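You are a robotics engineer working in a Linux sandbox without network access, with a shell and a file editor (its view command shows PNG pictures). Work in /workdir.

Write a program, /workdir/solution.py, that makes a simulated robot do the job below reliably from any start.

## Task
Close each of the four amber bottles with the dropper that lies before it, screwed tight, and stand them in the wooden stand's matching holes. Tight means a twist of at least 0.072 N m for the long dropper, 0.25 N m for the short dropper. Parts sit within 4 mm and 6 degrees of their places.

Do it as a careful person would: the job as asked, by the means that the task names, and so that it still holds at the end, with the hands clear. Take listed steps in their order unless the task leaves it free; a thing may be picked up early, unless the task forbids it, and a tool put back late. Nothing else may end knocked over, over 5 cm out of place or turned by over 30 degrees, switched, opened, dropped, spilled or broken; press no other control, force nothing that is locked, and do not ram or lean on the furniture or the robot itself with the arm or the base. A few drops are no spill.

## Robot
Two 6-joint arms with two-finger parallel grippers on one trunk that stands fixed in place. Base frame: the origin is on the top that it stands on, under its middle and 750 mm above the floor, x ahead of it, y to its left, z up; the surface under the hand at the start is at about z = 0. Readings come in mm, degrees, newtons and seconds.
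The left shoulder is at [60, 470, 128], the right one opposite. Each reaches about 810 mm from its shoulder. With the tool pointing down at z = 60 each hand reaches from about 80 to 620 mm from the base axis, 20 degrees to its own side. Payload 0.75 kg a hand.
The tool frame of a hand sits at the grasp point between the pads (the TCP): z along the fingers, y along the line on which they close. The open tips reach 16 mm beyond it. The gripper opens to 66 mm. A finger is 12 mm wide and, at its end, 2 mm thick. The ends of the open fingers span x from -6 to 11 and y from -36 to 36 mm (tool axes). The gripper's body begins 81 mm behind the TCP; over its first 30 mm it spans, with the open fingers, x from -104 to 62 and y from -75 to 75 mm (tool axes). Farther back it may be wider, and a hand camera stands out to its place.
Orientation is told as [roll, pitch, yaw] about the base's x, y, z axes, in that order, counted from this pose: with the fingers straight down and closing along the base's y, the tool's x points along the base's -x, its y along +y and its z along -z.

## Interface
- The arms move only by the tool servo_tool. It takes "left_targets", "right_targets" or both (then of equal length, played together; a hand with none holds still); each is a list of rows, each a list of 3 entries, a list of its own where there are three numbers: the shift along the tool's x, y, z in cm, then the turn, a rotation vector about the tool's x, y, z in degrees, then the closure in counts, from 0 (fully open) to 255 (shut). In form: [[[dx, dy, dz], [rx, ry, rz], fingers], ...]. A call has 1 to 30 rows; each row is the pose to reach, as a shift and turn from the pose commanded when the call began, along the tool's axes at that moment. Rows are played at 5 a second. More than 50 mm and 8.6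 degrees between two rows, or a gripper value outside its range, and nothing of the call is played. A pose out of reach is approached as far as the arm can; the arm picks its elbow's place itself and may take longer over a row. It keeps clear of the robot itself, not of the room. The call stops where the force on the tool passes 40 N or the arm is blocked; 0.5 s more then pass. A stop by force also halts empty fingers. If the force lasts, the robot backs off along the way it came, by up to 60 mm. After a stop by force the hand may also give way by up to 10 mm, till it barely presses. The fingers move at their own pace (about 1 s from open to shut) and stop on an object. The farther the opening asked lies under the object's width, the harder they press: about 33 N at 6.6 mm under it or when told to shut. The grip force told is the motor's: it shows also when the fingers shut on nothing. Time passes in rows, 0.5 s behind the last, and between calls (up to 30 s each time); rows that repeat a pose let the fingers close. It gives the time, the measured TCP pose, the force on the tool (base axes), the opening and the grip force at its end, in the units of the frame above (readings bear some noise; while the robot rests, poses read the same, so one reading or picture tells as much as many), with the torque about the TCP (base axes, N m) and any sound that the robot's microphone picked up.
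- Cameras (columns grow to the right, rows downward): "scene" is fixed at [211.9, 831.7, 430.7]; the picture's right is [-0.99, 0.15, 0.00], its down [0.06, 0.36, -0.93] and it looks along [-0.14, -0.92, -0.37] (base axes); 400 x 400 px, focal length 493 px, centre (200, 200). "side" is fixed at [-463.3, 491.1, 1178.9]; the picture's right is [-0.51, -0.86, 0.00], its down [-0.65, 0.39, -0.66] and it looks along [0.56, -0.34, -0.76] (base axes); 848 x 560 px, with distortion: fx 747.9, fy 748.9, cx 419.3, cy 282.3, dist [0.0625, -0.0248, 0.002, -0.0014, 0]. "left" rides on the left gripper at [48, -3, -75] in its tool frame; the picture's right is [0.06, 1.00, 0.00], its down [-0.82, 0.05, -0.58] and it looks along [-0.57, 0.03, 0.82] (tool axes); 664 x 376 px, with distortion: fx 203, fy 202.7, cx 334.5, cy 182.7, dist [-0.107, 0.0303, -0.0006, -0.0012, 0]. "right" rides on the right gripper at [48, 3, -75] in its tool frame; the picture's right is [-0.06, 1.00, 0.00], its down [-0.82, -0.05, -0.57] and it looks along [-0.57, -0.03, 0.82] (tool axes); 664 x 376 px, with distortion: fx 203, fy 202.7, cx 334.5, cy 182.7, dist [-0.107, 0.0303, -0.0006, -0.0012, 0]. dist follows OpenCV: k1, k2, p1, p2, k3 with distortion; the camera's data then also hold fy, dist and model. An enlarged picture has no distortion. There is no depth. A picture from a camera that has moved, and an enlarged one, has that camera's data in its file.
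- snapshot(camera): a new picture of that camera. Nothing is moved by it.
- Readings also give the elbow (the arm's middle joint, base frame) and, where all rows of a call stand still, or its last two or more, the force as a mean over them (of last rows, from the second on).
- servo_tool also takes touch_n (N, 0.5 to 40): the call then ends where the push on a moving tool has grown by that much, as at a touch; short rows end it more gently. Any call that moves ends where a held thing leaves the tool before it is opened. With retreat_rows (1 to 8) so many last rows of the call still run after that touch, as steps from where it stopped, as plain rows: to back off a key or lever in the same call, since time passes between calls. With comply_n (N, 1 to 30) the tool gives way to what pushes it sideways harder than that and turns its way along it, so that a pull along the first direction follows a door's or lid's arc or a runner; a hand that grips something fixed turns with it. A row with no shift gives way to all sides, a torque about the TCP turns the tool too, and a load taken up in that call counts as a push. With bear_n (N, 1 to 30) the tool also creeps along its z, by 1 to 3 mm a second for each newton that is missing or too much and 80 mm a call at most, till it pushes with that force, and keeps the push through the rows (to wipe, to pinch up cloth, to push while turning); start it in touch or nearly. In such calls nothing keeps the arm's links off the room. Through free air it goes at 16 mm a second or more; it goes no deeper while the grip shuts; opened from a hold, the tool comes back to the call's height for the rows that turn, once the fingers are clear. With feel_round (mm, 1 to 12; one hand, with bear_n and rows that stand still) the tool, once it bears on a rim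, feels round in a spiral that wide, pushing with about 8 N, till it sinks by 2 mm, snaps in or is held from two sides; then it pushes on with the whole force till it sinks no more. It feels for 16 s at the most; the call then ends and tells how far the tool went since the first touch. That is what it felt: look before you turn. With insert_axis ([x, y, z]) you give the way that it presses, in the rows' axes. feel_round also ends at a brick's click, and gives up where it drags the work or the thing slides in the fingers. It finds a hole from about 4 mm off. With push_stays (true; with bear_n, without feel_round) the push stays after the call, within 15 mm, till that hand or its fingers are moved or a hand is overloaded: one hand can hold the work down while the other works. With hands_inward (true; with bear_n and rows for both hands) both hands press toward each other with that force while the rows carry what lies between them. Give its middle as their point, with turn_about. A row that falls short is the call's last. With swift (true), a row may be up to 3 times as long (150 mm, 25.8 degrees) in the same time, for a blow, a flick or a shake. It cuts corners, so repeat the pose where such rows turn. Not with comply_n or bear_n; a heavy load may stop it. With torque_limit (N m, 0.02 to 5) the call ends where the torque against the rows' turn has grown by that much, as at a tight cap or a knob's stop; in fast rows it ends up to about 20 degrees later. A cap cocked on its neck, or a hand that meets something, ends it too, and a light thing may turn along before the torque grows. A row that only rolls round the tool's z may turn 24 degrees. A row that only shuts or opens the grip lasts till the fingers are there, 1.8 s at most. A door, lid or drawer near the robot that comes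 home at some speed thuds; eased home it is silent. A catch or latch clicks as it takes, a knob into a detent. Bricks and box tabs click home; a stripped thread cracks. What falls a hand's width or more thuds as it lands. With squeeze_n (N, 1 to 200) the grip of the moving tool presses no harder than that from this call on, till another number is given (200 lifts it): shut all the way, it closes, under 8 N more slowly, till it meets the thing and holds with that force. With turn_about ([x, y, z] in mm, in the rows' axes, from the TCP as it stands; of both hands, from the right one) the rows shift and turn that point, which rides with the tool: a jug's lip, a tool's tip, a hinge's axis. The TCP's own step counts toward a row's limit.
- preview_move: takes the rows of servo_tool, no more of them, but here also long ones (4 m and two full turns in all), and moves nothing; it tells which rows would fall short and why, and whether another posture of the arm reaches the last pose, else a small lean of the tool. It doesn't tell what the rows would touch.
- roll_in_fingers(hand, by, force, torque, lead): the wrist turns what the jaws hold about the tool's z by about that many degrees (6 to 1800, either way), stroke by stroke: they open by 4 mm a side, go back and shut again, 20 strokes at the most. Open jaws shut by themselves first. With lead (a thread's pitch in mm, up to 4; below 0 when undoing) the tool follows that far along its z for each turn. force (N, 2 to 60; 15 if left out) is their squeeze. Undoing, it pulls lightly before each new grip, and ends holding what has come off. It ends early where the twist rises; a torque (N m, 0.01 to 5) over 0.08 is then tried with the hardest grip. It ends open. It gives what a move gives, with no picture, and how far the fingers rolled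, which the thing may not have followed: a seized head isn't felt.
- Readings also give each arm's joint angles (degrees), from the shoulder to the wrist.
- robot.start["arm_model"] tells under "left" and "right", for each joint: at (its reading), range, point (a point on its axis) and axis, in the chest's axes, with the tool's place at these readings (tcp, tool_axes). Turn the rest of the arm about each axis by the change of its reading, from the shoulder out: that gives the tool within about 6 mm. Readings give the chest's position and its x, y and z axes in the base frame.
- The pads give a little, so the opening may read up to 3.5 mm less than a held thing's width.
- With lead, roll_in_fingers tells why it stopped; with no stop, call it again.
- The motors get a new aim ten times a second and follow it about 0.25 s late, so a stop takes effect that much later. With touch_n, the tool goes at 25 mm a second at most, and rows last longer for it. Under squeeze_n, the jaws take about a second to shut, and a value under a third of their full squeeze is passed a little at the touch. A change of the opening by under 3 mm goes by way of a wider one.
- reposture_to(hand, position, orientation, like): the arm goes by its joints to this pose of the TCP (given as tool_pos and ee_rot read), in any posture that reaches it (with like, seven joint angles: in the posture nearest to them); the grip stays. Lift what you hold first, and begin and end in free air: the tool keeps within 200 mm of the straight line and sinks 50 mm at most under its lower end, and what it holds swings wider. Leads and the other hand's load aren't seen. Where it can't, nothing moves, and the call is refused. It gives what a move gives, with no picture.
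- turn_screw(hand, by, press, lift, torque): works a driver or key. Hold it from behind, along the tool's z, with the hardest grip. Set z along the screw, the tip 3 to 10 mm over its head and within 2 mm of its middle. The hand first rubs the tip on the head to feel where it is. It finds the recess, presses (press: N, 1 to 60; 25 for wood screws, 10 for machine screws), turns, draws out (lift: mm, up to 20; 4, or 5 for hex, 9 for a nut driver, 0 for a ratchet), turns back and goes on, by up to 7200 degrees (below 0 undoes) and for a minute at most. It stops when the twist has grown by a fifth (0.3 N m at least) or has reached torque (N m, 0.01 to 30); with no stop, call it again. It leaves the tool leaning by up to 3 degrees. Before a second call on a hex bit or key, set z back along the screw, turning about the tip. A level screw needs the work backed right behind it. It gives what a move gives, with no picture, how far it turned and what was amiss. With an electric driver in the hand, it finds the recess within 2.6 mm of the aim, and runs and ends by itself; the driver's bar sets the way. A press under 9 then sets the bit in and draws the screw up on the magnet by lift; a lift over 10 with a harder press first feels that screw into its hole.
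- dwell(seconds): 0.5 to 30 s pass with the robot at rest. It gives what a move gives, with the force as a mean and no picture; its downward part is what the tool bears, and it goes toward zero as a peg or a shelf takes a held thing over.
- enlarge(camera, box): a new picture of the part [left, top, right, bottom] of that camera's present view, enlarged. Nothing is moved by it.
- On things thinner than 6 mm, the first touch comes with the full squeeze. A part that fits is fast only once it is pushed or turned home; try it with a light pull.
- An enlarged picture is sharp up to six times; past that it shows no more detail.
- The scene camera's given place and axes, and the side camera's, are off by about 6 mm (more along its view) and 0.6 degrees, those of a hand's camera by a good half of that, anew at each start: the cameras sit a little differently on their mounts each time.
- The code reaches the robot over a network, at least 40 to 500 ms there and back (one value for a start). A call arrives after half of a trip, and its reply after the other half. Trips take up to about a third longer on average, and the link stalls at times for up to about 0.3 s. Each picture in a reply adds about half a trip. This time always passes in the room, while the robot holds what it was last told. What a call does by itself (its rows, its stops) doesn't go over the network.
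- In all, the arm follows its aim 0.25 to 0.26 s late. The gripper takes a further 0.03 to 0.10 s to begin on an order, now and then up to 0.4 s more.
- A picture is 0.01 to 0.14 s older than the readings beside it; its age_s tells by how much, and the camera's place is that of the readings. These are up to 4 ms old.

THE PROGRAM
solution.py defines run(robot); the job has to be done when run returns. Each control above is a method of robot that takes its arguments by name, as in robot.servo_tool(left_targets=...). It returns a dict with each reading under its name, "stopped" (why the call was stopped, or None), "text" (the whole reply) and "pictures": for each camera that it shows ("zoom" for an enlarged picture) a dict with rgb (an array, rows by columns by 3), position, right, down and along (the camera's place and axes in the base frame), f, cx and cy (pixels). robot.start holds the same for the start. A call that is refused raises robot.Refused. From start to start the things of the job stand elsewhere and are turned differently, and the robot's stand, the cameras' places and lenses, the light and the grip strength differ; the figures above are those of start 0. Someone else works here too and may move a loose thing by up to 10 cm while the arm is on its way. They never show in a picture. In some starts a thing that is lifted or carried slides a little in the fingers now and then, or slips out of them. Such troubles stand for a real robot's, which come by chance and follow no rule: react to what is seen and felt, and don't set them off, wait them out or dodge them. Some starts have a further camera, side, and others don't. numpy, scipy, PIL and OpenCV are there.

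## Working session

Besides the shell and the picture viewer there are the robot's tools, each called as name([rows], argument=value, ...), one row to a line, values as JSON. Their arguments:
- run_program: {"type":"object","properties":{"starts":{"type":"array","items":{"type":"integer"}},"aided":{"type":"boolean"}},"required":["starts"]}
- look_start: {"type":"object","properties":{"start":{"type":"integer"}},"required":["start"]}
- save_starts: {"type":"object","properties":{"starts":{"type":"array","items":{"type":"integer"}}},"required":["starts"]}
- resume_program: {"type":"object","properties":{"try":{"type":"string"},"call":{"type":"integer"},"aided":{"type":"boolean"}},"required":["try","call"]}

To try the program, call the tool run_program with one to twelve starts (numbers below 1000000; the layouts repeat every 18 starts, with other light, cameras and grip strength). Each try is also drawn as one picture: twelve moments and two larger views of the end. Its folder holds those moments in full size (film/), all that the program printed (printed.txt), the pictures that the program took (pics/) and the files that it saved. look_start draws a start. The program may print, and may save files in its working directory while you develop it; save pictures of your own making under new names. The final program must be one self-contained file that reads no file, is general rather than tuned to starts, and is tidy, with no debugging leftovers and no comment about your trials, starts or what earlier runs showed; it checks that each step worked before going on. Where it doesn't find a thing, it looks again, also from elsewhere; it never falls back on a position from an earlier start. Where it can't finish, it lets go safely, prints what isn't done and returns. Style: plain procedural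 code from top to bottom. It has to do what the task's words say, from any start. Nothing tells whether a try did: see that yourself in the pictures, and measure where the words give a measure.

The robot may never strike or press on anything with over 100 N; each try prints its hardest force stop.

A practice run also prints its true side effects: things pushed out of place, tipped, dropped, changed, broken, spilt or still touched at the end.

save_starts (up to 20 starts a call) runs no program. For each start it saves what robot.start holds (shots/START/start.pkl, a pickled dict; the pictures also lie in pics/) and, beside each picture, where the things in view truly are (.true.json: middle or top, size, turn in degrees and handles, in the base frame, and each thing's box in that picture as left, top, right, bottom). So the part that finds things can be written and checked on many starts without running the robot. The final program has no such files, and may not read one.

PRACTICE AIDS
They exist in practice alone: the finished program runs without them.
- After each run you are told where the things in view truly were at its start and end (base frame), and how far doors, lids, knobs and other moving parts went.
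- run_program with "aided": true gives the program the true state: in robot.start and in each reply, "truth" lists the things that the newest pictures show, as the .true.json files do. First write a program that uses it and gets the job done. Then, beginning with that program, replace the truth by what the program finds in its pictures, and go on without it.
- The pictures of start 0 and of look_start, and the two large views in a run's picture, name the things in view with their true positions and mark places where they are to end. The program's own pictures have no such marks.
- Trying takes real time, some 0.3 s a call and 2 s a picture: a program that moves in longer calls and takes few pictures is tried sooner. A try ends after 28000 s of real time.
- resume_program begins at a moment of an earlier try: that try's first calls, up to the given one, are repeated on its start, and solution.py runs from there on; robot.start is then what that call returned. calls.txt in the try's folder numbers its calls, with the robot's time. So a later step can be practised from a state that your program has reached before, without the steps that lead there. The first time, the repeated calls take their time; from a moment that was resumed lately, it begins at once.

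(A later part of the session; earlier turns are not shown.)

run_program(starts=[539,540,541,542,543,544,545,546,547,548,549,552])

```text
start 539: the program ran to its end; ended at 1086 s after 666 calls; force stops 0; side effects: none; picture: runs/033_start539/film.png
truly, at the start (base frame, mm): large dropper bottle middle [421.0, 425.0, 56.0], turned -7.0 degrees; slim dropper bottle middle [207.0, 220.0, 29.0], turned -132.0 degrees; squat dropper bottle middle [88.0, -46.0, 28.0], turned 63.0 degrees; squat dropper bottle middle [311.0, -41.0, 28.0], turned -4.0 degrees; long dropper middle [298.0, 366.0, 8.0], turned -112.0 degrees; short dropper middle [307.0, 201.0, 10.0], turned -132.0 degrees; short dropper middle [161.0, 55.0, 10.0], turned -82.0 degrees; short dropper middle [262.0, 36.0, 10.0], turned -134.0 degrees; perfume cap middle [463.0, 184.0, 159.0], turned -82.0 degrees; deodorant cap middle [459.0, 8.0, 100.0], turned -94.0 degrees; perfume bottle middle [463.0, 184.0, 111.0], turned -82.0 degrees; swivel mirror middle [546.0, 169.0, 239.0], turned to 124.1 degrees (shut 0.0, open 180.0); organiser lid middle [493.0, 168.0, 121.0], turned to -0.0 degrees (shut 0.0, open 67.0); roll-on deodorant middle [459.0, 8.0, 57.0], turned -94.0 degrees; organiser top drawer middle [496.0, 169.0, 80.0], slid to 0.0 (shut 0.0, open 140.0); make-up organiser middle [505.0, 168.0, 129.0], turned -90.0 degrees
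truly, at the end (base frame, mm): large dropper bottle middle [351.0, -285.0, 62.0], turned -62.0 degrees; slim dropper bottle middle [351.0, -338.0, 35.0], turned -130.0 degrees; squat dropper bottle middle [351.0, -388.0, 34.0], turned 39.0 degrees; squat dropper bottle middle [351.0, -438.0, 34.0], turned 28.0 degrees; long dropper middle [351.0, -285.0, 79.0], turned -56.0 degrees; short dropper middle [351.0, -338.0, 52.0], turned -36.0 degrees; short dropper middle [351.0, -388.0, 52.0], turned 150.0 degrees; short dropper middle [351.0, -438.0, 51.0], turned 130.0 degrees; wooden bottle stand middle [351.0, -360.0, 12.0], turned -90.0 degrees; glass stirring rod middle [215.0, -500.0, 3.0], turned -82.0 degrees; small beaker middle [350.0, -550.0, 34.0], turned -60.0 degrees; oil pump middle [511.0, -520.0, 183.0], slid to -0.0 (shut 0.0, open 15.0); perfume cap middle [463.0, 184.0, 159.0], turned -82.0 degrees; perfume bottle middle [463.0, 184.0, 111.0], turned -82.0 degrees; jojoba pump bottle middle [525.0, -520.0, 80.0], turned -90.0 degrees; organiser lid middle [493.0, 168.0, 121.0], turned to -0.0 degrees (shut 0.0, open 67.0)
truly, parts that move: swivel mirror turns from 0 (shut) to 180 (open) degrees: 124.1 at the start, 124.1 to 124.1 on the way, 124.1 at the end; organiser lid turns from 0 (shut) to 67 (open) degrees: -0 at the start, -0 to -0 on the way, -0 at the end; organiser top drawer slides from 0 (shut) to 140 (open) mm: 0 at the start, 0 to 0 on the way, 0 at the end; oil pump slides from 0 (shut) to 15 (open) mm: -0 at the start, -0 to -0 on the way, -0 at the end; organiser bottom drawer slides from 0 (shut) to 140 (open) mm: 0 at the start, 0 to 0 on the way, 0 at the end

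start 540: the program ran to its end; ended at 1121 s after 693 calls; force stops 0; side effects: none; picture: runs/033_start540/film.png
truly, at the start (base frame, mm): large dropper bottle middle [65.0, 204.0, 56.0], turned -177.0 degrees; slim dropper bottle middle [284.0, 280.0, 29.0], turned -142.0 degrees; squat dropper bottle middle [217.0, 357.0, 28.0], turned -135.0 degrees; squat dropper bottle middle [132.0, 9.0, 28.0], turned 111.0 degrees; long dropper middle [172.0, 251.0, 8.0], turned -80.0 degrees; short dropper middle [193.0, 118.0, 10.0], turned -137.0 degrees; short dropper middle [294.0, 105.0, 10.0], turned -108.0 degrees; short dropper middle [183.0, -111.0, 10.0], turned -111.0 degrees; oil pump middle [512.0, -520.0, 183.0], slid to -0.0 (shut 0.0, open 15.0); jojoba pump bottle middle [525.0, -520.0, 80.0], turned -90.0 degrees; small beaker middle [350.0, -550.0, 34.0], turned -60.0 degrees; wooden bottle stand middle [350.0, -360.0, 12.0], turned -90.0 degrees; small funnel middle [448.0, -653.0, 25.0], turned -50.0 degrees; glass stirring rod middle [215.0, -500.0, 3.0], turned -82.0 degrees; large beaker middle [540.0, -685.0, 48.0], turned 110.0 degrees; perfume cap middle [463.0, 184.0, 159.0], turned -82.0 degrees
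truly, at the end (base frame, mm): large dropper bottle middle [352.0, -284.0, 62.0], turned -130.0 degrees; slim dropper bottle middle [352.0, -336.0, 35.0], turned -40.0 degrees; squat dropper bottle middle [353.0, -386.0, 34.0], turned -143.0 degrees; squat dropper bottle middle [353.0, -437.0, 34.0], turned 114.0 degrees; long dropper middle [352.0, -284.0, 79.0], turned -38.0 degrees; short dropper middle [352.0, -336.0, 52.0], turned -28.0 degrees; short dropper middle [353.0, -386.0, 51.0], turned -39.0 degrees; short dropper middle [353.0, -437.0, 51.0], turned 130.0 degrees; wooden bottle stand middle [352.0, -360.0, 12.0], turned -90.0 degrees; glass stirring rod middle [215.0, -500.0, 3.0], turned -82.0 degrees; small beaker middle [350.0, -550.0, 34.0], turned -60.0 degrees; oil pump middle [512.0, -520.0, 183.0], slid to -0.0 (shut 0.0, open 15.0); perfume cap middle [463.0, 184.0, 159.0], turned -82.0 degrees; perfume bottle middle [463.0, 184.0, 111.0], turned -82.0 degrees; jojoba pump bottle middle [525.0, -520.0, 80.0], turned -90.0 degrees; organiser lid middle [493.0, 168.0, 121.0], turned to -0.0 degrees (shut 0.0, open 67.0)
truly, parts that move: oil pump slides from 0 (shut) to 15 (open) mm: -0 at the start, -0 to -0 on the way, -0 at the end; organiser lid turns from 0 (shut) to 67 (open) degrees: -0 at the start, -0 to -0 on the way, -0 at the end; swivel mirror turns from 0 (shut) to 180 (open) degrees: 124.1 at the start, 124.1 to 124.1 on the way, 124.1 at the end; organiser top drawer slides from 0 (shut) to 140 (open) mm: 0 at the start, 0 to 0 on the way, 0 at the end; organiser bottom drawer slides from 0 (shut) to 140 (open) mm: 0 at the start, 0 to 0 on the way, 0 at the end

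start 541: the program ran to its end; ended at 1074 s after 705 calls; force stops 0; side effects: none; picture: runs/033_start541/film.png
truly, at the start (base frame, mm): large dropper bottle middle [98.0, 310.0, 56.0], turned -158.0 degrees; slim dropper bottle middle [266.0, 245.0, 29.0], turned 87.0 degrees; squat dropper bottle middle [406.0, 10.0, 28.0], turned 168.0 degrees; squat dropper bottle middle [245.0, -72.0, 28.0], turned 147.0 degrees; long dropper middle [220.0, 323.0, 8.0], turned -116.0 degrees; short dropper middle [380.0, 272.0, 10.0], turned -136.0 degrees; short dropper middle [362.0, 186.0, 10.0], turned -106.0 degrees; short dropper middle [284.0, -4.0, 10.0], turned -106.0 degrees; perfume cap middle [513.0, 284.0, 159.0], turned -82.0 degrees; deodorant cap middle [509.0, 108.0, 100.0], turned -94.0 degrees; perfume bottle middle [513.0, 284.0, 111.0], turned -82.0 degrees; swivel mirror middle [596.0, 269.0, 239.0], turned to 124.1 degrees (shut 0.0, open 180.0); roll-on deodorant middle [509.0, 108.0, 57.0], turned -94.0 degrees; organiser lid middle [543.0, 268.0, 121.0], turned to -0.0 degrees (shut 0.0, open 67.0); organiser top drawer middle [546.0, 269.0, 80.0], slid to 0.0 (shut 0.0, open 140.0); wooden bottle stand middle [400.0, -260.0, 12.0], turned -90.0 degrees
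truly, at the end (base frame, mm): large dropper bottle middle [403.0, -182.0, 62.0], turned -150.0 degrees; slim dropper bottle middle [403.0, -235.0, 35.0], turned 65.0 degrees; squat dropper bottle middle [404.0, -285.0, 34.0], turned 135.0 degrees; squat dropper bottle middle [404.0, -335.0, 34.0], turned 172.0 degrees; long dropper middle [403.0, -182.0, 79.0], turned -66.0 degrees; short dropper middle [403.0, -235.0, 52.0], turned -52.0 degrees; short dropper middle [404.0, -285.0, 51.0], turned -61.0 degrees; short dropper middle [404.0, -335.0, 51.0], turned 136.0 degrees; glass stirring rod middle [265.0, -400.0, 3.0], turned -82.0 degrees; small beaker middle [400.0, -450.0, 34.0], turned -60.0 degrees; perfume cap middle [513.0, 284.0, 159.0], turned -82.0 degrees; oil pump middle [561.0, -420.0, 183.0], slid to -0.0 (shut 0.0, open 15.0); wooden bottle stand middle [403.0, -258.0, 12.0], turned -90.0 degrees; perfume bottle middle [513.0, 284.0, 111.0], turned -82.0 degrees; organiser lid middle [543.0, 268.0, 121.0], turned to -0.0 degrees (shut 0.0, open 67.0); kitchen scale middle [315.0, -640.0, 9.0], turned -90.0 degrees
truly, parts that move: swivel mirror turns from 0 (shut) to 180 (open) degrees: 124.1 at the start, 124.1 to 124.1 on the way, 124.1 at the end; organiser lid turns from 0 (shut) to 67 (open) degrees: -0 at the start, -0 to -0 on the way, -0 at the end; organiser top drawer slides from 0 (shut) to 140 (open) mm: 0 at the start, 0 to 0 on the way, 0 at the end; oil pump slides from 0 (shut) to 15 (open) mm: -0 at the start, -0 to -0 on the way, -0 at the end; kitchen scale tare button slides from 0 (shut) to 2 (open) mm: -0 at the start, -0 to -0 on the way, -0 at the end; organiser bottom drawer slides from 0 (shut) to 140 (open) mm: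 0 at the start, 0 to 0 on the way, 0 at the end

start 542: the program ran to its end; ended at 1140 s after 750 calls; force stops 0; side effects: none; picture: runs/033_start542/film.png
truly, at the start (base frame, mm): large dropper bottle middle [186.0, 357.0, 56.0], turned -68.0 degrees; slim dropper bottle middle [332.0, 443.0, 29.0], turned 111.0 degrees; squat dropper bottle middle [177.0, -15.0, 28.0], turned -178.0 degrees; squat dropper bottle middle [385.0, -140.0, 28.0], turned -145.0 degrees; long dropper middle [280.0, 299.0, 8.0], turned -85.0 degrees; short dropper middle [305.0, 228.0, 10.0], turned -127.0 degrees; short dropper middle [253.0, 114.0, 10.0], turned -106.0 degrees; short dropper middle [341.0, -64.0, 10.0], turned -127.0 degrees; deodorant cap middle [459.0, 8.0, 100.0], turned -94.0 degrees; perfume cap middle [463.0, 184.0, 159.0], turned -82.0 degrees; roll-on deodorant middle [459.0, 8.0, 57.0], turned -94.0 degrees; perfume bottle middle [463.0, 184.0, 111.0], turned -82.0 degrees; swivel mirror middle [546.0, 169.0, 239.0], turned to 124.1 degrees (shut 0.0, open 180.0); organiser lid middle [493.0, 168.0, 121.0], turned to -0.0 degrees (shut 0.0, open 67.0); organiser top drawer middle [496.0, 169.0, 80.0], slid to 0.0 (shut 0.0, open 140.0); make-up organiser middle [505.0, 168.0, 129.0], turned -90.0 degrees
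truly, at the end (base frame, mm): large dropper bottle middle [349.0, -285.0, 62.0], turned -74.0 degrees; slim dropper bottle middle [350.0, -336.0, 35.0], turned -154.0 degrees; squat dropper bottle middle [351.0, -387.0, 34.0], turned -160.0 degrees; squat dropper bottle middle [349.0, -437.0, 34.0], turned -60.0 degrees; long dropper middle [349.0, -285.0, 79.0], turned -41.0 degrees; short dropper middle [350.0, -336.0, 52.0], turned -30.0 degrees; short dropper middle [351.0, -387.0, 51.0], turned -49.0 degrees; short dropper middle [349.0, -437.0, 51.0], turned 133.0 degrees; wooden bottle stand middle [350.0, -360.0, 12.0], turned -90.0 degrees; glass stirring rod middle [215.0, -500.0, 3.0], turned -82.0 degrees; small beaker middle [350.0, -550.0, 34.0], turned -60.0 degrees; oil pump middle [511.0, -520.0, 183.0], slid to -0.0 (shut 0.0, open 15.0); perfume cap middle [463.0, 184.0, 159.0], turned -82.0 degrees; perfume bottle middle [463.0, 184.0, 111.0], turned -82.0 degrees; jojoba pump bottle middle [525.0, -520.0, 80.0], turned -90.0 degrees; organiser lid middle [493.0, 168.0, 121.0], turned to -0.0 degrees (shut 0.0, open 67.0)
truly, parts that move: swivel mirror turns from 0 (shut) to 180 (open) degrees: 124.1 at the start, 124.1 to 124.1 on the way, 124.1 at the end; organiser lid turns from 0 (shut) to 67 (open) degrees: -0 at the start, -0 to -0 on the way, -0 at the end; organiser top drawer slides from 0 (shut) to 140 (open) mm: 0 at the start, 0 to 0 on the way, 0 at the end; oil pump slides from 0 (shut) to 15 (open) mm: -0 at the start, -0 to -0 on the way, -0 at the end; organiser bottom drawer slides from 0 (shut) to 140 (open) mm: 0 at the start, 0 to 0 on the way, 0 at the end
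Trouble: the squat bottle is not where it was.

start 543: the program ran to its end; ended at 1437 s after 791 calls; force stops 0; side effects: none; picture: runs/033_start543/film.png
truly, at the start (base frame, mm): large dropper bottle middle [279.0, 344.0, 56.0], turned 165.0 degrees; slim dropper bottle middle [272.0, 188.0, 29.0], turned 80.0 degrees; squat dropper bottle middle [272.0, 111.0, 28.0], turned 48.0 degrees; squat dropper bottle middle [228.0, -56.0, 28.0], turned -111.0 degrees; long dropper middle [221.0, 271.0, 8.0], turned -101.0 degrees; short dropper middle [366.0, 243.0, 10.0], turned -104.0 degrees; short dropper middle [235.0, 110.0, 10.0], turned -115.0 degrees; short dropper middle [284.0, -100.0, 10.0], turned -130.0 degrees; perfume cap middle [513.0, 184.0, 159.0], turned -82.0 degrees; deodorant cap middle [509.0, 8.0, 100.0], turned -94.0 degrees; perfume bottle middle [513.0, 184.0, 111.0], turned -82.0 degrees; swivel mirror middle [596.0, 169.0, 239.0], turned to 124.1 degrees (shut 0.0, open 180.0); organiser lid middle [543.0, 168.0, 121.0], turned to -0.0 degrees (shut 0.0, open 67.0); roll-on deodorant middle [509.0, 8.0, 57.0], turned -94.0 degrees; organiser top drawer middle [546.0, 169.0, 80.0], slid to 0.0 (shut 0.0, open 140.0); make-up organiser middle [555.0, 168.0, 129.0], turned -90.0 degrees
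truly, at the end (base frame, mm): large dropper bottle middle [404.0, -286.0, 62.0], turned 133.0 degrees; slim dropper bottle middle [404.0, -338.0, 35.0], turned 64.0 degrees; squat dropper bottle middle [403.0, -388.0, 34.0], turned 42.0 degrees; squat dropper bottle middle [404.0, -437.0, 34.0], turned -92.0 degrees; long dropper middle [404.0, -286.0, 79.0], turned -64.0 degrees; short dropper middle [404.0, -338.0, 52.0], turned -61.0 degrees; short dropper middle [403.0, -388.0, 51.0], turned -59.0 degrees; short dropper middle [404.0, -437.0, 51.0], turned 132.0 degrees; glass stirring rod middle [265.0, -500.0, 3.0], turned -82.0 degrees; wooden bottle stand middle [403.0, -360.0, 12.0], turned -90.0 degrees; small beaker middle [400.0, -550.0, 34.0], turned -60.0 degrees; oil pump middle [561.0, -520.0, 183.0], slid to -0.0 (shut 0.0, open 15.0); perfume cap middle [513.0, 184.0, 159.0], turned -82.0 degrees; perfume bottle middle [513.0, 184.0, 111.0], turned -82.0 degrees; jojoba pump bottle middle [575.0, -520.0, 80.0], turned -90.0 degrees; organiser lid middle [543.0, 168.0, 121.0], turned to -0.0 degrees (shut 0.0, open 67.0)
truly, parts that move: swivel mirror turns from 0 (shut) to 180 (open) degrees: 124.1 at the start, 124.1 to 124.1 on the way, 124.1 at the end; organiser lid turns from 0 (shut) to 67 (open) degrees: -0 at the start, -0 to -0 on the way, -0 at the end; organiser top drawer slides from 0 (shut) to 140 (open) mm: 0 at the start, 0 to 0 on the way, 0 at the end; organiser bottom drawer slides from 0 (shut) to 140 (open) mm: 0 at the start, 0 to 0 on the way, 0 at the end; oil pump slides from 0 (shut) to 15 (open) mm: -0 at the start, -0 to -0 on the way, -0 at the end

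start 544: the program ran to its end; ended at 1131 s after 693 calls; force stops 0; side effects: none; picture: runs/033_start544/film.png
truly, at the start (base frame, mm): large dropper bottle middle [179.0, 351.0, 56.0], turned 41.0 degrees; slim dropper bottle middle [189.0, 127.0, 29.0], turned -69.0 degrees; squat dropper bottle middle [203.0, -61.0, 28.0], turned -29.0 degrees; squat dropper bottle middle [293.0, -106.0, 28.0], turned -40.0 degrees; long dropper middle [134.0, 300.0, 8.0], turned -135.0 degrees; short dropper middle [281.0, 212.0, 10.0], turned -112.0 degrees; short dropper middle [270.0, 108.0, 10.0], turned -113.0 degrees; short dropper middle [376.0, -92.0, 10.0], turned -87.0 degrees; deodorant cap middle [459.0, 8.0, 100.0], turned -94.0 degrees; roll-on deodorant middle [459.0, 8.0, 57.0], turned -94.0 degrees; perfume cap middle [463.0, 184.0, 159.0], turned -82.0 degrees; perfume bottle middle [463.0, 184.0, 111.0], turned -82.0 degrees; swivel mirror middle [546.0, 169.0, 239.0], turned to 124.1 degrees (shut 0.0, open 180.0); organiser lid middle [493.0, 168.0, 121.0], turned to -0.0 degrees (shut 0.0, open 67.0); organiser top drawer middle [496.0, 169.0, 80.0], slid to 0.0 (shut 0.0, open 140.0); make-up organiser middle [505.0, 168.0, 129.0], turned -90.0 degrees
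truly, at the end (base frame, mm): large dropper bottle middle [351.0, -285.0, 62.0], turned 51.0 degrees; slim dropper bottle middle [351.0, -337.0, 35.0], turned -55.0 degrees; squat dropper bottle middle [351.0, -387.0, 34.0], turned -6.0 degrees; squat dropper bottle middle [351.0, -438.0, 34.0], turned -6.0 degrees; long dropper middle [351.0, -285.0, 79.0], turned -26.0 degrees; short dropper middle [351.0, -337.0, 52.0], turned -35.0 degrees; short dropper middle [351.0, -387.0, 52.0], turned -41.0 degrees; short dropper middle [351.0, -438.0, 51.0], turned 135.0 degrees; wooden bottle stand middle [351.0, -360.0, 12.0], turned -90.0 degrees; glass stirring rod middle [215.0, -500.0, 3.0], turned -82.0 degrees; small beaker middle [350.0, -550.0, 34.0], turned -60.0 degrees; oil pump middle [511.0, -520.0, 183.0], slid to -0.0 (shut 0.0, open 15.0); perfume cap middle [463.0, 184.0, 159.0], turned -82.0 degrees; perfume bottle middle [463.0, 184.0, 111.0], turned -82.0 degrees; organiser lid middle [493.0, 168.0, 121.0], turned to -0.0 degrees (shut 0.0, open 67.0); jojoba pump bottle middle [525.0, -520.0, 80.0], turned -90.0 degrees
truly, parts that move: swivel mirror turns from 0 (shut) to 180 (open) degrees: 124.1 at the start, 124.1 to 124.1 on the way, 124.1 at the end; organiser lid turns from 0 (shut) to 67 (open) degrees: -0 at the start, -0 to -0 on the way, -0 at the end; organiser top drawer slides from 0 (shut) to 140 (open) mm: 0 at the start, 0 to 0 on the way, 0 at the end; oil pump slides from 0 (shut) to 15 (open) mm: -0 at the start, -0 to -0 on the way, -0 at the end; organiser bottom drawer slides from 0 (shut) to 140 (open) mm: 0 at the start, 0 to 0 on the way, 0 at the end

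start 545: the program ran to its end; ended at 1115 s after 709 calls; force stops 0; side effects: none; picture: runs/033_start545/film.png
truly, at the start (base frame, mm): large dropper bottle middle [272.0, 415.0, 56.0], turned -14.0 degrees; slim dropper bottle middle [96.0, 198.0, 29.0], turned -99.0 degrees; squat dropper bottle middle [352.0, 62.0, 28.0], turned -83.0 degrees; squat dropper bottle middle [101.0, 59.0, 28.0], turned 48.0 degrees; long dropper middle [267.0, 348.0, 8.0], turned -114.0 degrees; short dropper middle [226.0, 205.0, 10.0], turned -99.0 degrees; short dropper middle [271.0, 93.0, 10.0], turned -117.0 degrees; short dropper middle [169.0, -104.0, 10.0], turned -103.0 degrees; deodorant cap middle [459.0, 8.0, 100.0], turned -94.0 degrees; perfume cap middle [463.0, 184.0, 159.0], turned -82.0 degrees; roll-on deodorant middle [459.0, 8.0, 57.0], turned -94.0 degrees; swivel mirror middle [546.0, 169.0, 239.0], turned to 124.1 degrees (shut 0.0, open 180.0); perfume bottle middle [463.0, 184.0, 111.0], turned -82.0 degrees; organiser lid middle [493.0, 168.0, 121.0], turned to -0.0 degrees (shut 0.0, open 67.0); organiser top drawer middle [496.0, 169.0, 80.0], slid to 0.0 (shut 0.0, open 140.0); make-up organiser middle [505.0, 168.0, 129.0], turned -90.0 degrees
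truly, at the end (base frame, mm): large dropper bottle middle [350.0, -286.0, 62.0], turned -57.0 degrees; slim dropper bottle middle [351.0, -337.0, 35.0], turned -76.0 degrees; squat dropper bottle middle [351.0, -388.0, 34.0], turned -103.0 degrees; squat dropper bottle middle [351.0, -438.0, 34.0], turned 40.0 degrees; long dropper middle [350.0, -286.0, 79.0], turned -55.0 degrees; short dropper middle [351.0, -337.0, 52.0], turned -50.0 degrees; short dropper middle [351.0, -388.0, 52.0], turned -52.0 degrees; short dropper middle [351.0, -438.0, 51.0], turned 122.0 degrees; wooden bottle stand middle [351.0, -360.0, 12.0], turned -90.0 degrees; glass stirring rod middle [215.0, -500.0, 3.0], turned -82.0 degrees; small beaker middle [350.0, -550.0, 34.0], turned -60.0 degrees; oil pump middle [511.0, -520.0, 183.0], slid to -0.0 (shut 0.0, open 15.0); perfume cap middle [463.0, 184.0, 159.0], turned -82.0 degrees; perfume bottle middle [463.0, 184.0, 111.0], turned -82.0 degrees; jojoba pump bottle middle [525.0, -520.0, 80.0], turned -90.0 degrees; organiser lid middle [493.0, 168.0, 121.0], turned to -0.0 degrees (shut 0.0, open 67.0)
truly, parts that move: swivel mirror turns from 0 (shut) to 180 (open) degrees: 124.1 at the start, 124.1 to 124.1 on the way, 124.1 at the end; organiser lid turns from 0 (shut) to 67 (open) degrees: -0 at the start, -0 to -0 on the way, -0 at the end; organiser top drawer slides from 0 (shut) to 140 (open) mm: 0 at the start, 0 to 0 on the way, 0 at the end; oil pump slides from 0 (shut) to 15 (open) mm: -0 at the start, -0 to -0 on the way, -0 at the end; organiser bottom drawer slides from 0 (shut) to 140 (open) mm: 0 at the start, 0 to 0 on the way, 0 at the end

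start 546: the program ran to its end; ended at 1355 s after 788 calls; force stops 0; side effects: none; picture: runs/033_start546/film.png
truly, at the start (base frame, mm): large dropper bottle middle [196.0, 395.0, 56.0], turned -168.0 degrees; slim dropper bottle middle [277.0, 443.0, 29.0], turned 1.0 degrees; squat dropper bottle middle [164.0, -18.0, 28.0], turned 63.0 degrees; squat dropper bottle middle [152.0, 49.0, 28.0], turned 165.0 degrees; long dropper middle [227.0, 334.0, 8.0], turned -87.0 degrees; short dropper middle [224.0, 240.0, 10.0], turned -129.0 degrees; short dropper middle [237.0, 92.0, 10.0], turned -105.0 degrees; short dropper middle [195.0, -100.0, 10.0], turned -110.0 degrees; deodorant cap middle [409.0, 8.0, 100.0], turned -94.0 degrees; roll-on deodorant middle [409.0, 8.0, 57.0], turned -94.0 degrees; perfume cap middle [413.0, 184.0, 159.0], turned -82.0 degrees; swivel mirror middle [496.0, 169.0, 239.0], turned to 124.1 degrees (shut 0.0, open 180.0); organiser lid middle [443.0, 168.0, 121.0], turned to -0.0 degrees (shut 0.0, open 67.0); perfume bottle middle [413.0, 184.0, 111.0], turned -82.0 degrees; organiser top drawer middle [446.0, 169.0, 80.0], slid to 0.0 (shut 0.0, open 140.0); make-up organiser middle [454.0, 168.0, 129.0], turned -90.0 degrees
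truly, at the end (base frame, mm): large dropper bottle middle [301.0, -284.0, 62.0], turned -74.0 degrees; slim dropper bottle middle [301.0, -336.0, 35.0], turned -135.0 degrees; squat dropper bottle middle [300.0, -436.0, 34.0], turned 11.0 degrees; squat dropper bottle middle [301.0, -387.0, 34.0], turned -162.0 degrees; long dropper middle [301.0, -284.0, 79.0], turned 62.0 degrees; short dropper middle [301.0, -336.0, 52.0], turned -163.0 degrees; short dropper middle [301.0, -387.0, 51.0], turned -38.0 degrees; short dropper middle [300.0, -436.0, 51.0], turned 133.0 degrees; oil pump middle [462.0, -520.0, 183.0], slid to -0.0 (shut 0.0, open 15.0); wooden bottle stand middle [301.0, -359.0, 12.0], turned -90.0 degrees; small beaker middle [300.0, -550.0, 34.0], turned -60.0 degrees; perfume cap middle [413.0, 184.0, 159.0], turned -82.0 degrees; glass stirring rod middle [165.0, -500.0, 3.0], turned -82.0 degrees; perfume bottle middle [413.0, 184.0, 111.0], turned -82.0 degrees; jojoba pump bottle middle [475.0, -520.0, 80.0], turned -90.0 degrees; organiser lid middle [443.0, 168.0, 121.0], turned to -0.0 degrees (shut 0.0, open 67.0)
truly, parts that move: swivel mirror turns from 0 (shut) to 180 (open) degrees: 124.1 at the start, 124.1 to 124.1 on the way, 124.1 at the end; organiser lid turns from 0 (shut) to 67 (open) degrees: -0 at the start, -0 to -0 on the way, -0 at the end; organiser top drawer slides from 0 (shut) to 140 (open) mm: 0 at the start, 0 to 0 on the way, 0 at the end; oil pump slides from 0 (shut) to 15 (open) mm: -0 at the start, -0 to -0 on the way, -0 at the end; organiser bottom drawer slides from 0 (shut) to 140 (open) mm: 0 at the start, 0 to 0 on the way, 0 at the end
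Trouble: the left hand lost the large bottle.
Trouble: the right hand lost the large bottle.

start 547: the program ran to its end; ended at 1135 s after 716 calls; force stops 0; side effects: none; picture: runs/033_start547/film.png
truly, at the start (base frame, mm): large dropper bottle middle [166.0, 202.0, 56.0], turned -106.0 degrees; slim dropper bottle middle [237.0, 418.0, 29.0], turned 116.0 degrees; squat dropper bottle middle [419.0, 273.0, 28.0], turned -12.0 degrees; squat dropper bottle middle [195.0, 6.0, 28.0], turned 72.0 degrees; long dropper middle [238.0, 315.0, 8.0], turned -89.0 degrees; short dropper middle [320.0, 248.0, 10.0], turned -121.0 degrees; short dropper middle [325.0, 168.0, 10.0], turned -119.0 degrees; short dropper middle [300.0, 11.0, 10.0], turned -71.0 degrees; deodorant cap middle [509.0, 58.0, 100.0], turned -94.0 degrees; roll-on deodorant middle [509.0, 58.0, 57.0], turned -94.0 degrees; perfume cap middle [513.0, 234.0, 159.0], turned -82.0 degrees; swivel mirror middle [596.0, 219.0, 239.0], turned to 124.1 degrees (shut 0.0, open 180.0); perfume bottle middle [513.0, 234.0, 111.0], turned -82.0 degrees; organiser lid middle [543.0, 218.0, 121.0], turned to -0.0 degrees (shut 0.0, open 67.0); organiser top drawer middle [546.0, 219.0, 80.0], slid to 0.0 (shut 0.0, open 140.0); wooden bottle stand middle [400.0, -310.0, 12.0], turned -90.0 degrees
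truly, at the end (base frame, mm): large dropper bottle middle [401.0, -234.0, 62.0], turned -108.0 degrees; slim dropper bottle middle [401.0, -286.0, 35.0], turned 65.0 degrees; squat dropper bottle middle [402.0, -337.0, 34.0], turned -66.0 degrees; squat dropper bottle middle [402.0, -387.0, 34.0], turned 87.0 degrees; long dropper middle [401.0, -234.0, 79.0], turned -61.0 degrees; short dropper middle [401.0, -286.0, 52.0], turned -50.0 degrees; short dropper middle [402.0, -337.0, 52.0], turned -57.0 degrees; short dropper middle [402.0, -387.0, 51.0], turned 137.0 degrees; glass stirring rod middle [265.0, -450.0, 3.0], turned -82.0 degrees; small beaker middle [400.0, -500.0, 34.0], turned -60.0 degrees; wooden bottle stand middle [401.0, -310.0, 12.0], turned -90.0 degrees; perfume cap middle [513.0, 234.0, 159.0], turned -82.0 degrees; oil pump middle [562.0, -470.0, 183.0], slid to -0.0 (shut 0.0, open 15.0); perfume bottle middle [513.0, 234.0, 111.0], turned -82.0 degrees; organiser lid middle [543.0, 218.0, 121.0], turned to -0.0 degrees (shut 0.0, open 67.0); jojoba pump bottle middle [575.0, -470.0, 80.0], turned -90.0 degrees
truly, parts that move: swivel mirror turns from 0 (shut) to 180 (open) degrees: 124.1 at the start, 124.1 to 124.1 on the way, 124.1 at the end; organiser lid turns from 0 (shut) to 67 (open) degrees: -0 at the start, -0 to -0 on the way, -0 at the end; organiser top drawer slides from 0 (shut) to 140 (open) mm: 0 at the start, 0 to 0 on the way, 0 at the end; oil pump slides from 0 (shut) to 15 (open) mm: -0 at the start, -0 to -0 on the way, -0 at the end; organiser bottom drawer slides from 0 (shut) to 140 (open) mm: 0 at the start, 0 to 0 on the way, 0 at the end

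start 548: the program ran to its end; ended at 1261 s after 729 calls; force stops 0; side effects: none; picture: runs/033_start548/film.png
truly, at the start (base frame, mm): large dropper bottle middle [255.0, 432.0, 56.0], turned 7.0 degrees; slim dropper bottle middle [65.0, 278.0, 29.0], turned 47.0 degrees; squat dropper bottle middle [83.0, 54.0, 28.0], turned -139.0 degrees; squat dropper bottle middle [119.0, -148.0, 28.0], turned -115.0 degrees; long dropper middle [228.0, 318.0, 8.0], turned -73.0 degrees; short dropper middle [214.0, 158.0, 10.0], turned -85.0 degrees; short dropper middle [171.0, 61.0, 10.0], turned -90.0 degrees; short dropper middle [136.0, -94.0, 10.0], turned -133.0 degrees; oil pump middle [462.0, -520.0, 183.0], slid to -0.0 (shut 0.0, open 15.0); jojoba pump bottle middle [475.0, -520.0, 80.0], turned -90.0 degrees; small beaker middle [300.0, -550.0, 34.0], turned -60.0 degrees; wooden bottle stand middle [300.0, -360.0, 12.0], turned -90.0 degrees; perfume cap middle [413.0, 184.0, 159.0], turned -82.0 degrees; small funnel middle [398.0, -653.0, 25.0], turned -50.0 degrees; swivel mirror middle [496.0, 169.0, 239.0], turned to 124.1 degrees (shut 0.0, open 180.0); perfume bottle middle [413.0, 184.0, 111.0], turned -82.0 degrees
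truly, at the end (base frame, mm): large dropper bottle middle [300.0, -287.0, 62.0], turned -31.0 degrees; slim dropper bottle middle [301.0, -339.0, 35.0], turned 83.0 degrees; squat dropper bottle middle [300.0, -389.0, 34.0], turned 135.0 degrees; squat dropper bottle middle [301.0, -439.0, 34.0], turned -105.0 degrees; long dropper middle [300.0, -287.0, 79.0], turned -49.0 degrees; short dropper middle [301.0, -339.0, 52.0], turned -37.0 degrees; short dropper middle [300.0, -389.0, 51.0], turned 138.0 degrees; short dropper middle [301.0, -439.0, 51.0], turned 128.0 degrees; oil pump middle [462.0, -520.0, 183.0], slid to -0.0 (shut 0.0, open 15.0); wooden bottle stand middle [300.0, -361.0, 12.0], turned -90.0 degrees; small beaker middle [300.0, -550.0, 34.0], turned -60.0 degrees; perfume cap middle [413.0, 184.0, 159.0], turned -82.0 degrees; glass stirring rod middle [165.0, -500.0, 3.0], turned -82.0 degrees; perfume bottle middle [413.0, 184.0, 111.0], turned -82.0 degrees; jojoba pump bottle middle [475.0, -520.0, 80.0], turned -90.0 degrees; organiser lid middle [443.0, 168.0, 121.0], turned to -0.0 degrees (shut 0.0, open 67.0)
truly, parts that move: oil pump slides from 0 (shut) to 15 (open) mm: -0 at the start, -0 to -0 on the way, -0 at the end; swivel mirror turns from 0 (shut) to 180 (open) degrees: 124.1 at the start, 124.1 to 124.1 on the way, 124.1 at the end; organiser lid turns from 0 (shut) to 67 (open) degrees: -0 at the start, -0 to -0 on the way, -0 at the end; organiser top drawer slides from 0 (shut) to 140 (open) mm: 0 at the start, 0 to 0 on the way, 0 at the end; organiser bottom drawer slides from 0 (shut) to 140 (open) mm: 0 at the start, 0 to 0 on the way, 0 at the end

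start 549: the program ran to its end; ended at 1186 s after 791 calls; force stops 0; side effects: none; picture: runs/033_start549/film.png
truly, at the start (base frame, mm): large dropper bottle middle [262.0, 491.0, 56.0], turned 52.0 degrees; slim dropper bottle middle [133.0, 103.0, 29.0], turned -131.0 degrees; squat dropper bottle middle [130.0, 272.0, 28.0], turned -13.0 degrees; squat dropper bottle middle [296.0, 110.0, 28.0], turned 34.0 degrees; long dropper middle [250.0, 411.0, 8.0], turned -76.0 degrees; short dropper middle [257.0, 264.0, 10.0], turned -135.0 degrees; short dropper middle [250.0, 180.0, 10.0], turned -91.0 degrees; short dropper middle [397.0, -5.0, 10.0], turned -94.0 degrees; oil pump middle [512.0, -420.0, 183.0], slid to -0.0 (shut 0.0, open 15.0); small beaker middle [350.0, -450.0, 34.0], turned -60.0 degrees; jojoba pump bottle middle [525.0, -420.0, 80.0], turned -90.0 degrees; small funnel middle [448.0, -553.0, 25.0], turned -50.0 degrees; perfume cap middle [463.0, 284.0, 159.0], turned -82.0 degrees; large beaker middle [540.0, -585.0, 48.0], turned 110.0 degrees; swivel mirror middle [546.0, 269.0, 239.0], turned to 124.1 degrees (shut 0.0, open 180.0); perfume bottle middle [463.0, 284.0, 111.0], turned -82.0 degrees
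truly, at the end (base frame, mm): large dropper bottle middle [352.0, -184.0, 62.0], turned -3.0 degrees; slim dropper bottle middle [353.0, -235.0, 35.0], turned -106.0 degrees; squat dropper bottle middle [353.0, -286.0, 34.0], turned 3.0 degrees; squat dropper bottle middle [353.0, -336.0, 34.0], turned 49.0 degrees; long dropper middle [352.0, -184.0, 79.0], turned -40.0 degrees; short dropper middle [353.0, -235.0, 52.0], turned -31.0 degrees; short dropper middle [353.0, -286.0, 52.0], turned -42.0 degrees; short dropper middle [353.0, -336.0, 51.0], turned 133.0 degrees; small beaker middle [350.0, -450.0, 34.0], turned -60.0 degrees; glass stirring rod middle [215.0, -400.0, 3.0], turned -82.0 degrees; perfume cap middle [463.0, 284.0, 159.0], turned -82.0 degrees; oil pump middle [512.0, -420.0, 183.0], slid to -0.0 (shut 0.0, open 15.0); perfume bottle middle [463.0, 284.0, 111.0], turned -82.0 degrees; wooden bottle stand middle [352.0, -259.0, 12.0], turned -90.0 degrees; organiser lid middle [493.0, 268.0, 121.0], turned to -0.0 degrees (shut 0.0, open 67.0); swivel mirror middle [546.0, 269.0, 239.0], turned to 124.1 degrees (shut 0.0, open 180.0)
truly, parts that move: oil pump slides from 0 (shut) to 15 (open) mm: -0 at the start, -0 to -0 on the way, -0 at the end; swivel mirror turns from 0 (shut) to 180 (open) degrees: 124.1 at the start, 124.1 to 124.1 on the way, 124.1 at the end; organiser lid turns from 0 (shut) to 67 (open) degrees: -0 at the start, -0 to -0 on the way, -0 at the end; organiser top drawer slides from 0 (shut) to 140 (open) mm: 0 at the start, 0 to 0 on the way, 0 at the end; organiser bottom drawer slides from 0 (shut) to 140 (open) mm: 0 at the start, 0 to 0 on the way, 0 at the end
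Trouble: the right hand lost the large bottle.

start 552: the program ran to its end; ended at 1414 s after 776 calls; force stops 0; side effects: none; picture: runs/033_start552/film.png
truly, at the start (base frame, mm): large dropper bottle middle [212.0, 327.0, 56.0], turned -178.0 degrees; slim dropper bottle middle [179.0, 419.0, 29.0], turned 70.0 degrees; squat dropper bottle middle [216.0, 228.0, 28.0], turned -150.0 degrees; squat dropper bottle middle [145.0, 50.0, 28.0], turned 175.0 degrees; long dropper middle [285.0, 408.0, 8.0], turned -96.0 degrees; short dropper middle [290.0, 330.0, 10.0], turned -121.0 degrees; short dropper middle [292.0, 208.0, 10.0], turned -111.0 degrees; short dropper middle [246.0, 38.0, 10.0], turned -73.0 degrees; oil pump middle [512.0, -420.0, 183.0], slid to -0.0 (shut 0.0, open 15.0); small beaker middle [350.0, -450.0, 34.0], turned -60.0 degrees; jojoba pump bottle middle [525.0, -420.0, 80.0], turned -90.0 degrees; small funnel middle [448.0, -553.0, 25.0], turned -50.0 degrees; large beaker middle [540.0, -585.0, 48.0], turned 110.0 degrees; perfume cap middle [463.0, 284.0, 159.0], turned -82.0 degrees; glass stirring rod middle [215.0, -400.0, 3.0], turned -82.0 degrees; swivel mirror middle [546.0, 269.0, 239.0], turned to 124.1 degrees (shut 0.0, open 180.0)
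truly, at the end (base frame, mm): large dropper bottle middle [354.0, -183.0, 62.0], turned 151.0 degrees; slim dropper bottle middle [354.0, -235.0, 35.0], turned 174.0 degrees; squat dropper bottle middle [354.0, -286.0, 34.0], turned -164.0 degrees; squat dropper bottle middle [353.0, -336.0, 34.0], turned 178.0 degrees; long dropper middle [354.0, -183.0, 79.0], turned -66.0 degrees; short dropper middle [354.0, -235.0, 52.0], turned -49.0 degrees; short dropper middle [354.0, -286.0, 51.0], turned -67.0 degrees; short dropper middle [353.0, -336.0, 51.0], turned 127.0 degrees; small beaker middle [350.0, -450.0, 34.0], turned -60.0 degrees; glass stirring rod middle [215.0, -400.0, 3.0], turned -82.0 degrees; perfume cap middle [463.0, 284.0, 159.0], turned -82.0 degrees; oil pump middle [512.0, -420.0, 183.0], slid to -0.0 (shut 0.0, open 15.0); perfume bottle middle [463.0, 284.0, 111.0], turned -82.0 degrees; wooden bottle stand middle [354.0, -258.0, 12.0], turned -90.0 degrees; organiser lid middle [493.0, 268.0, 121.0], turned to -0.0 degrees (shut 0.0, open 67.0); swivel mirror middle [546.0, 269.0, 239.0], turned to 124.1 degrees (shut 0.0, open 180.0)
truly, parts that move: oil pump slides from 0 (shut) to 15 (open) mm: -0 at the start, -0 to -0 on the way, -0 at the end; swivel mirror turns from 0 (shut) to 180 (open) degrees: 124.1 at the start, 124.1 to 124.1 on the way, 124.1 at the end; organiser lid turns from 0 (shut) to 67 (open) degrees: -0 at the start, -0 to -0 on the way, -0 at the end; organiser top drawer slides from 0 (shut) to 140 (open) mm: 0 at the start, 0 to 0 on the way, 0 at the end; organiser bottom drawer slides from 0 (shut) to 140 (open) mm: 0 at the start, 0 to 0 on the way, 0 at the end
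```

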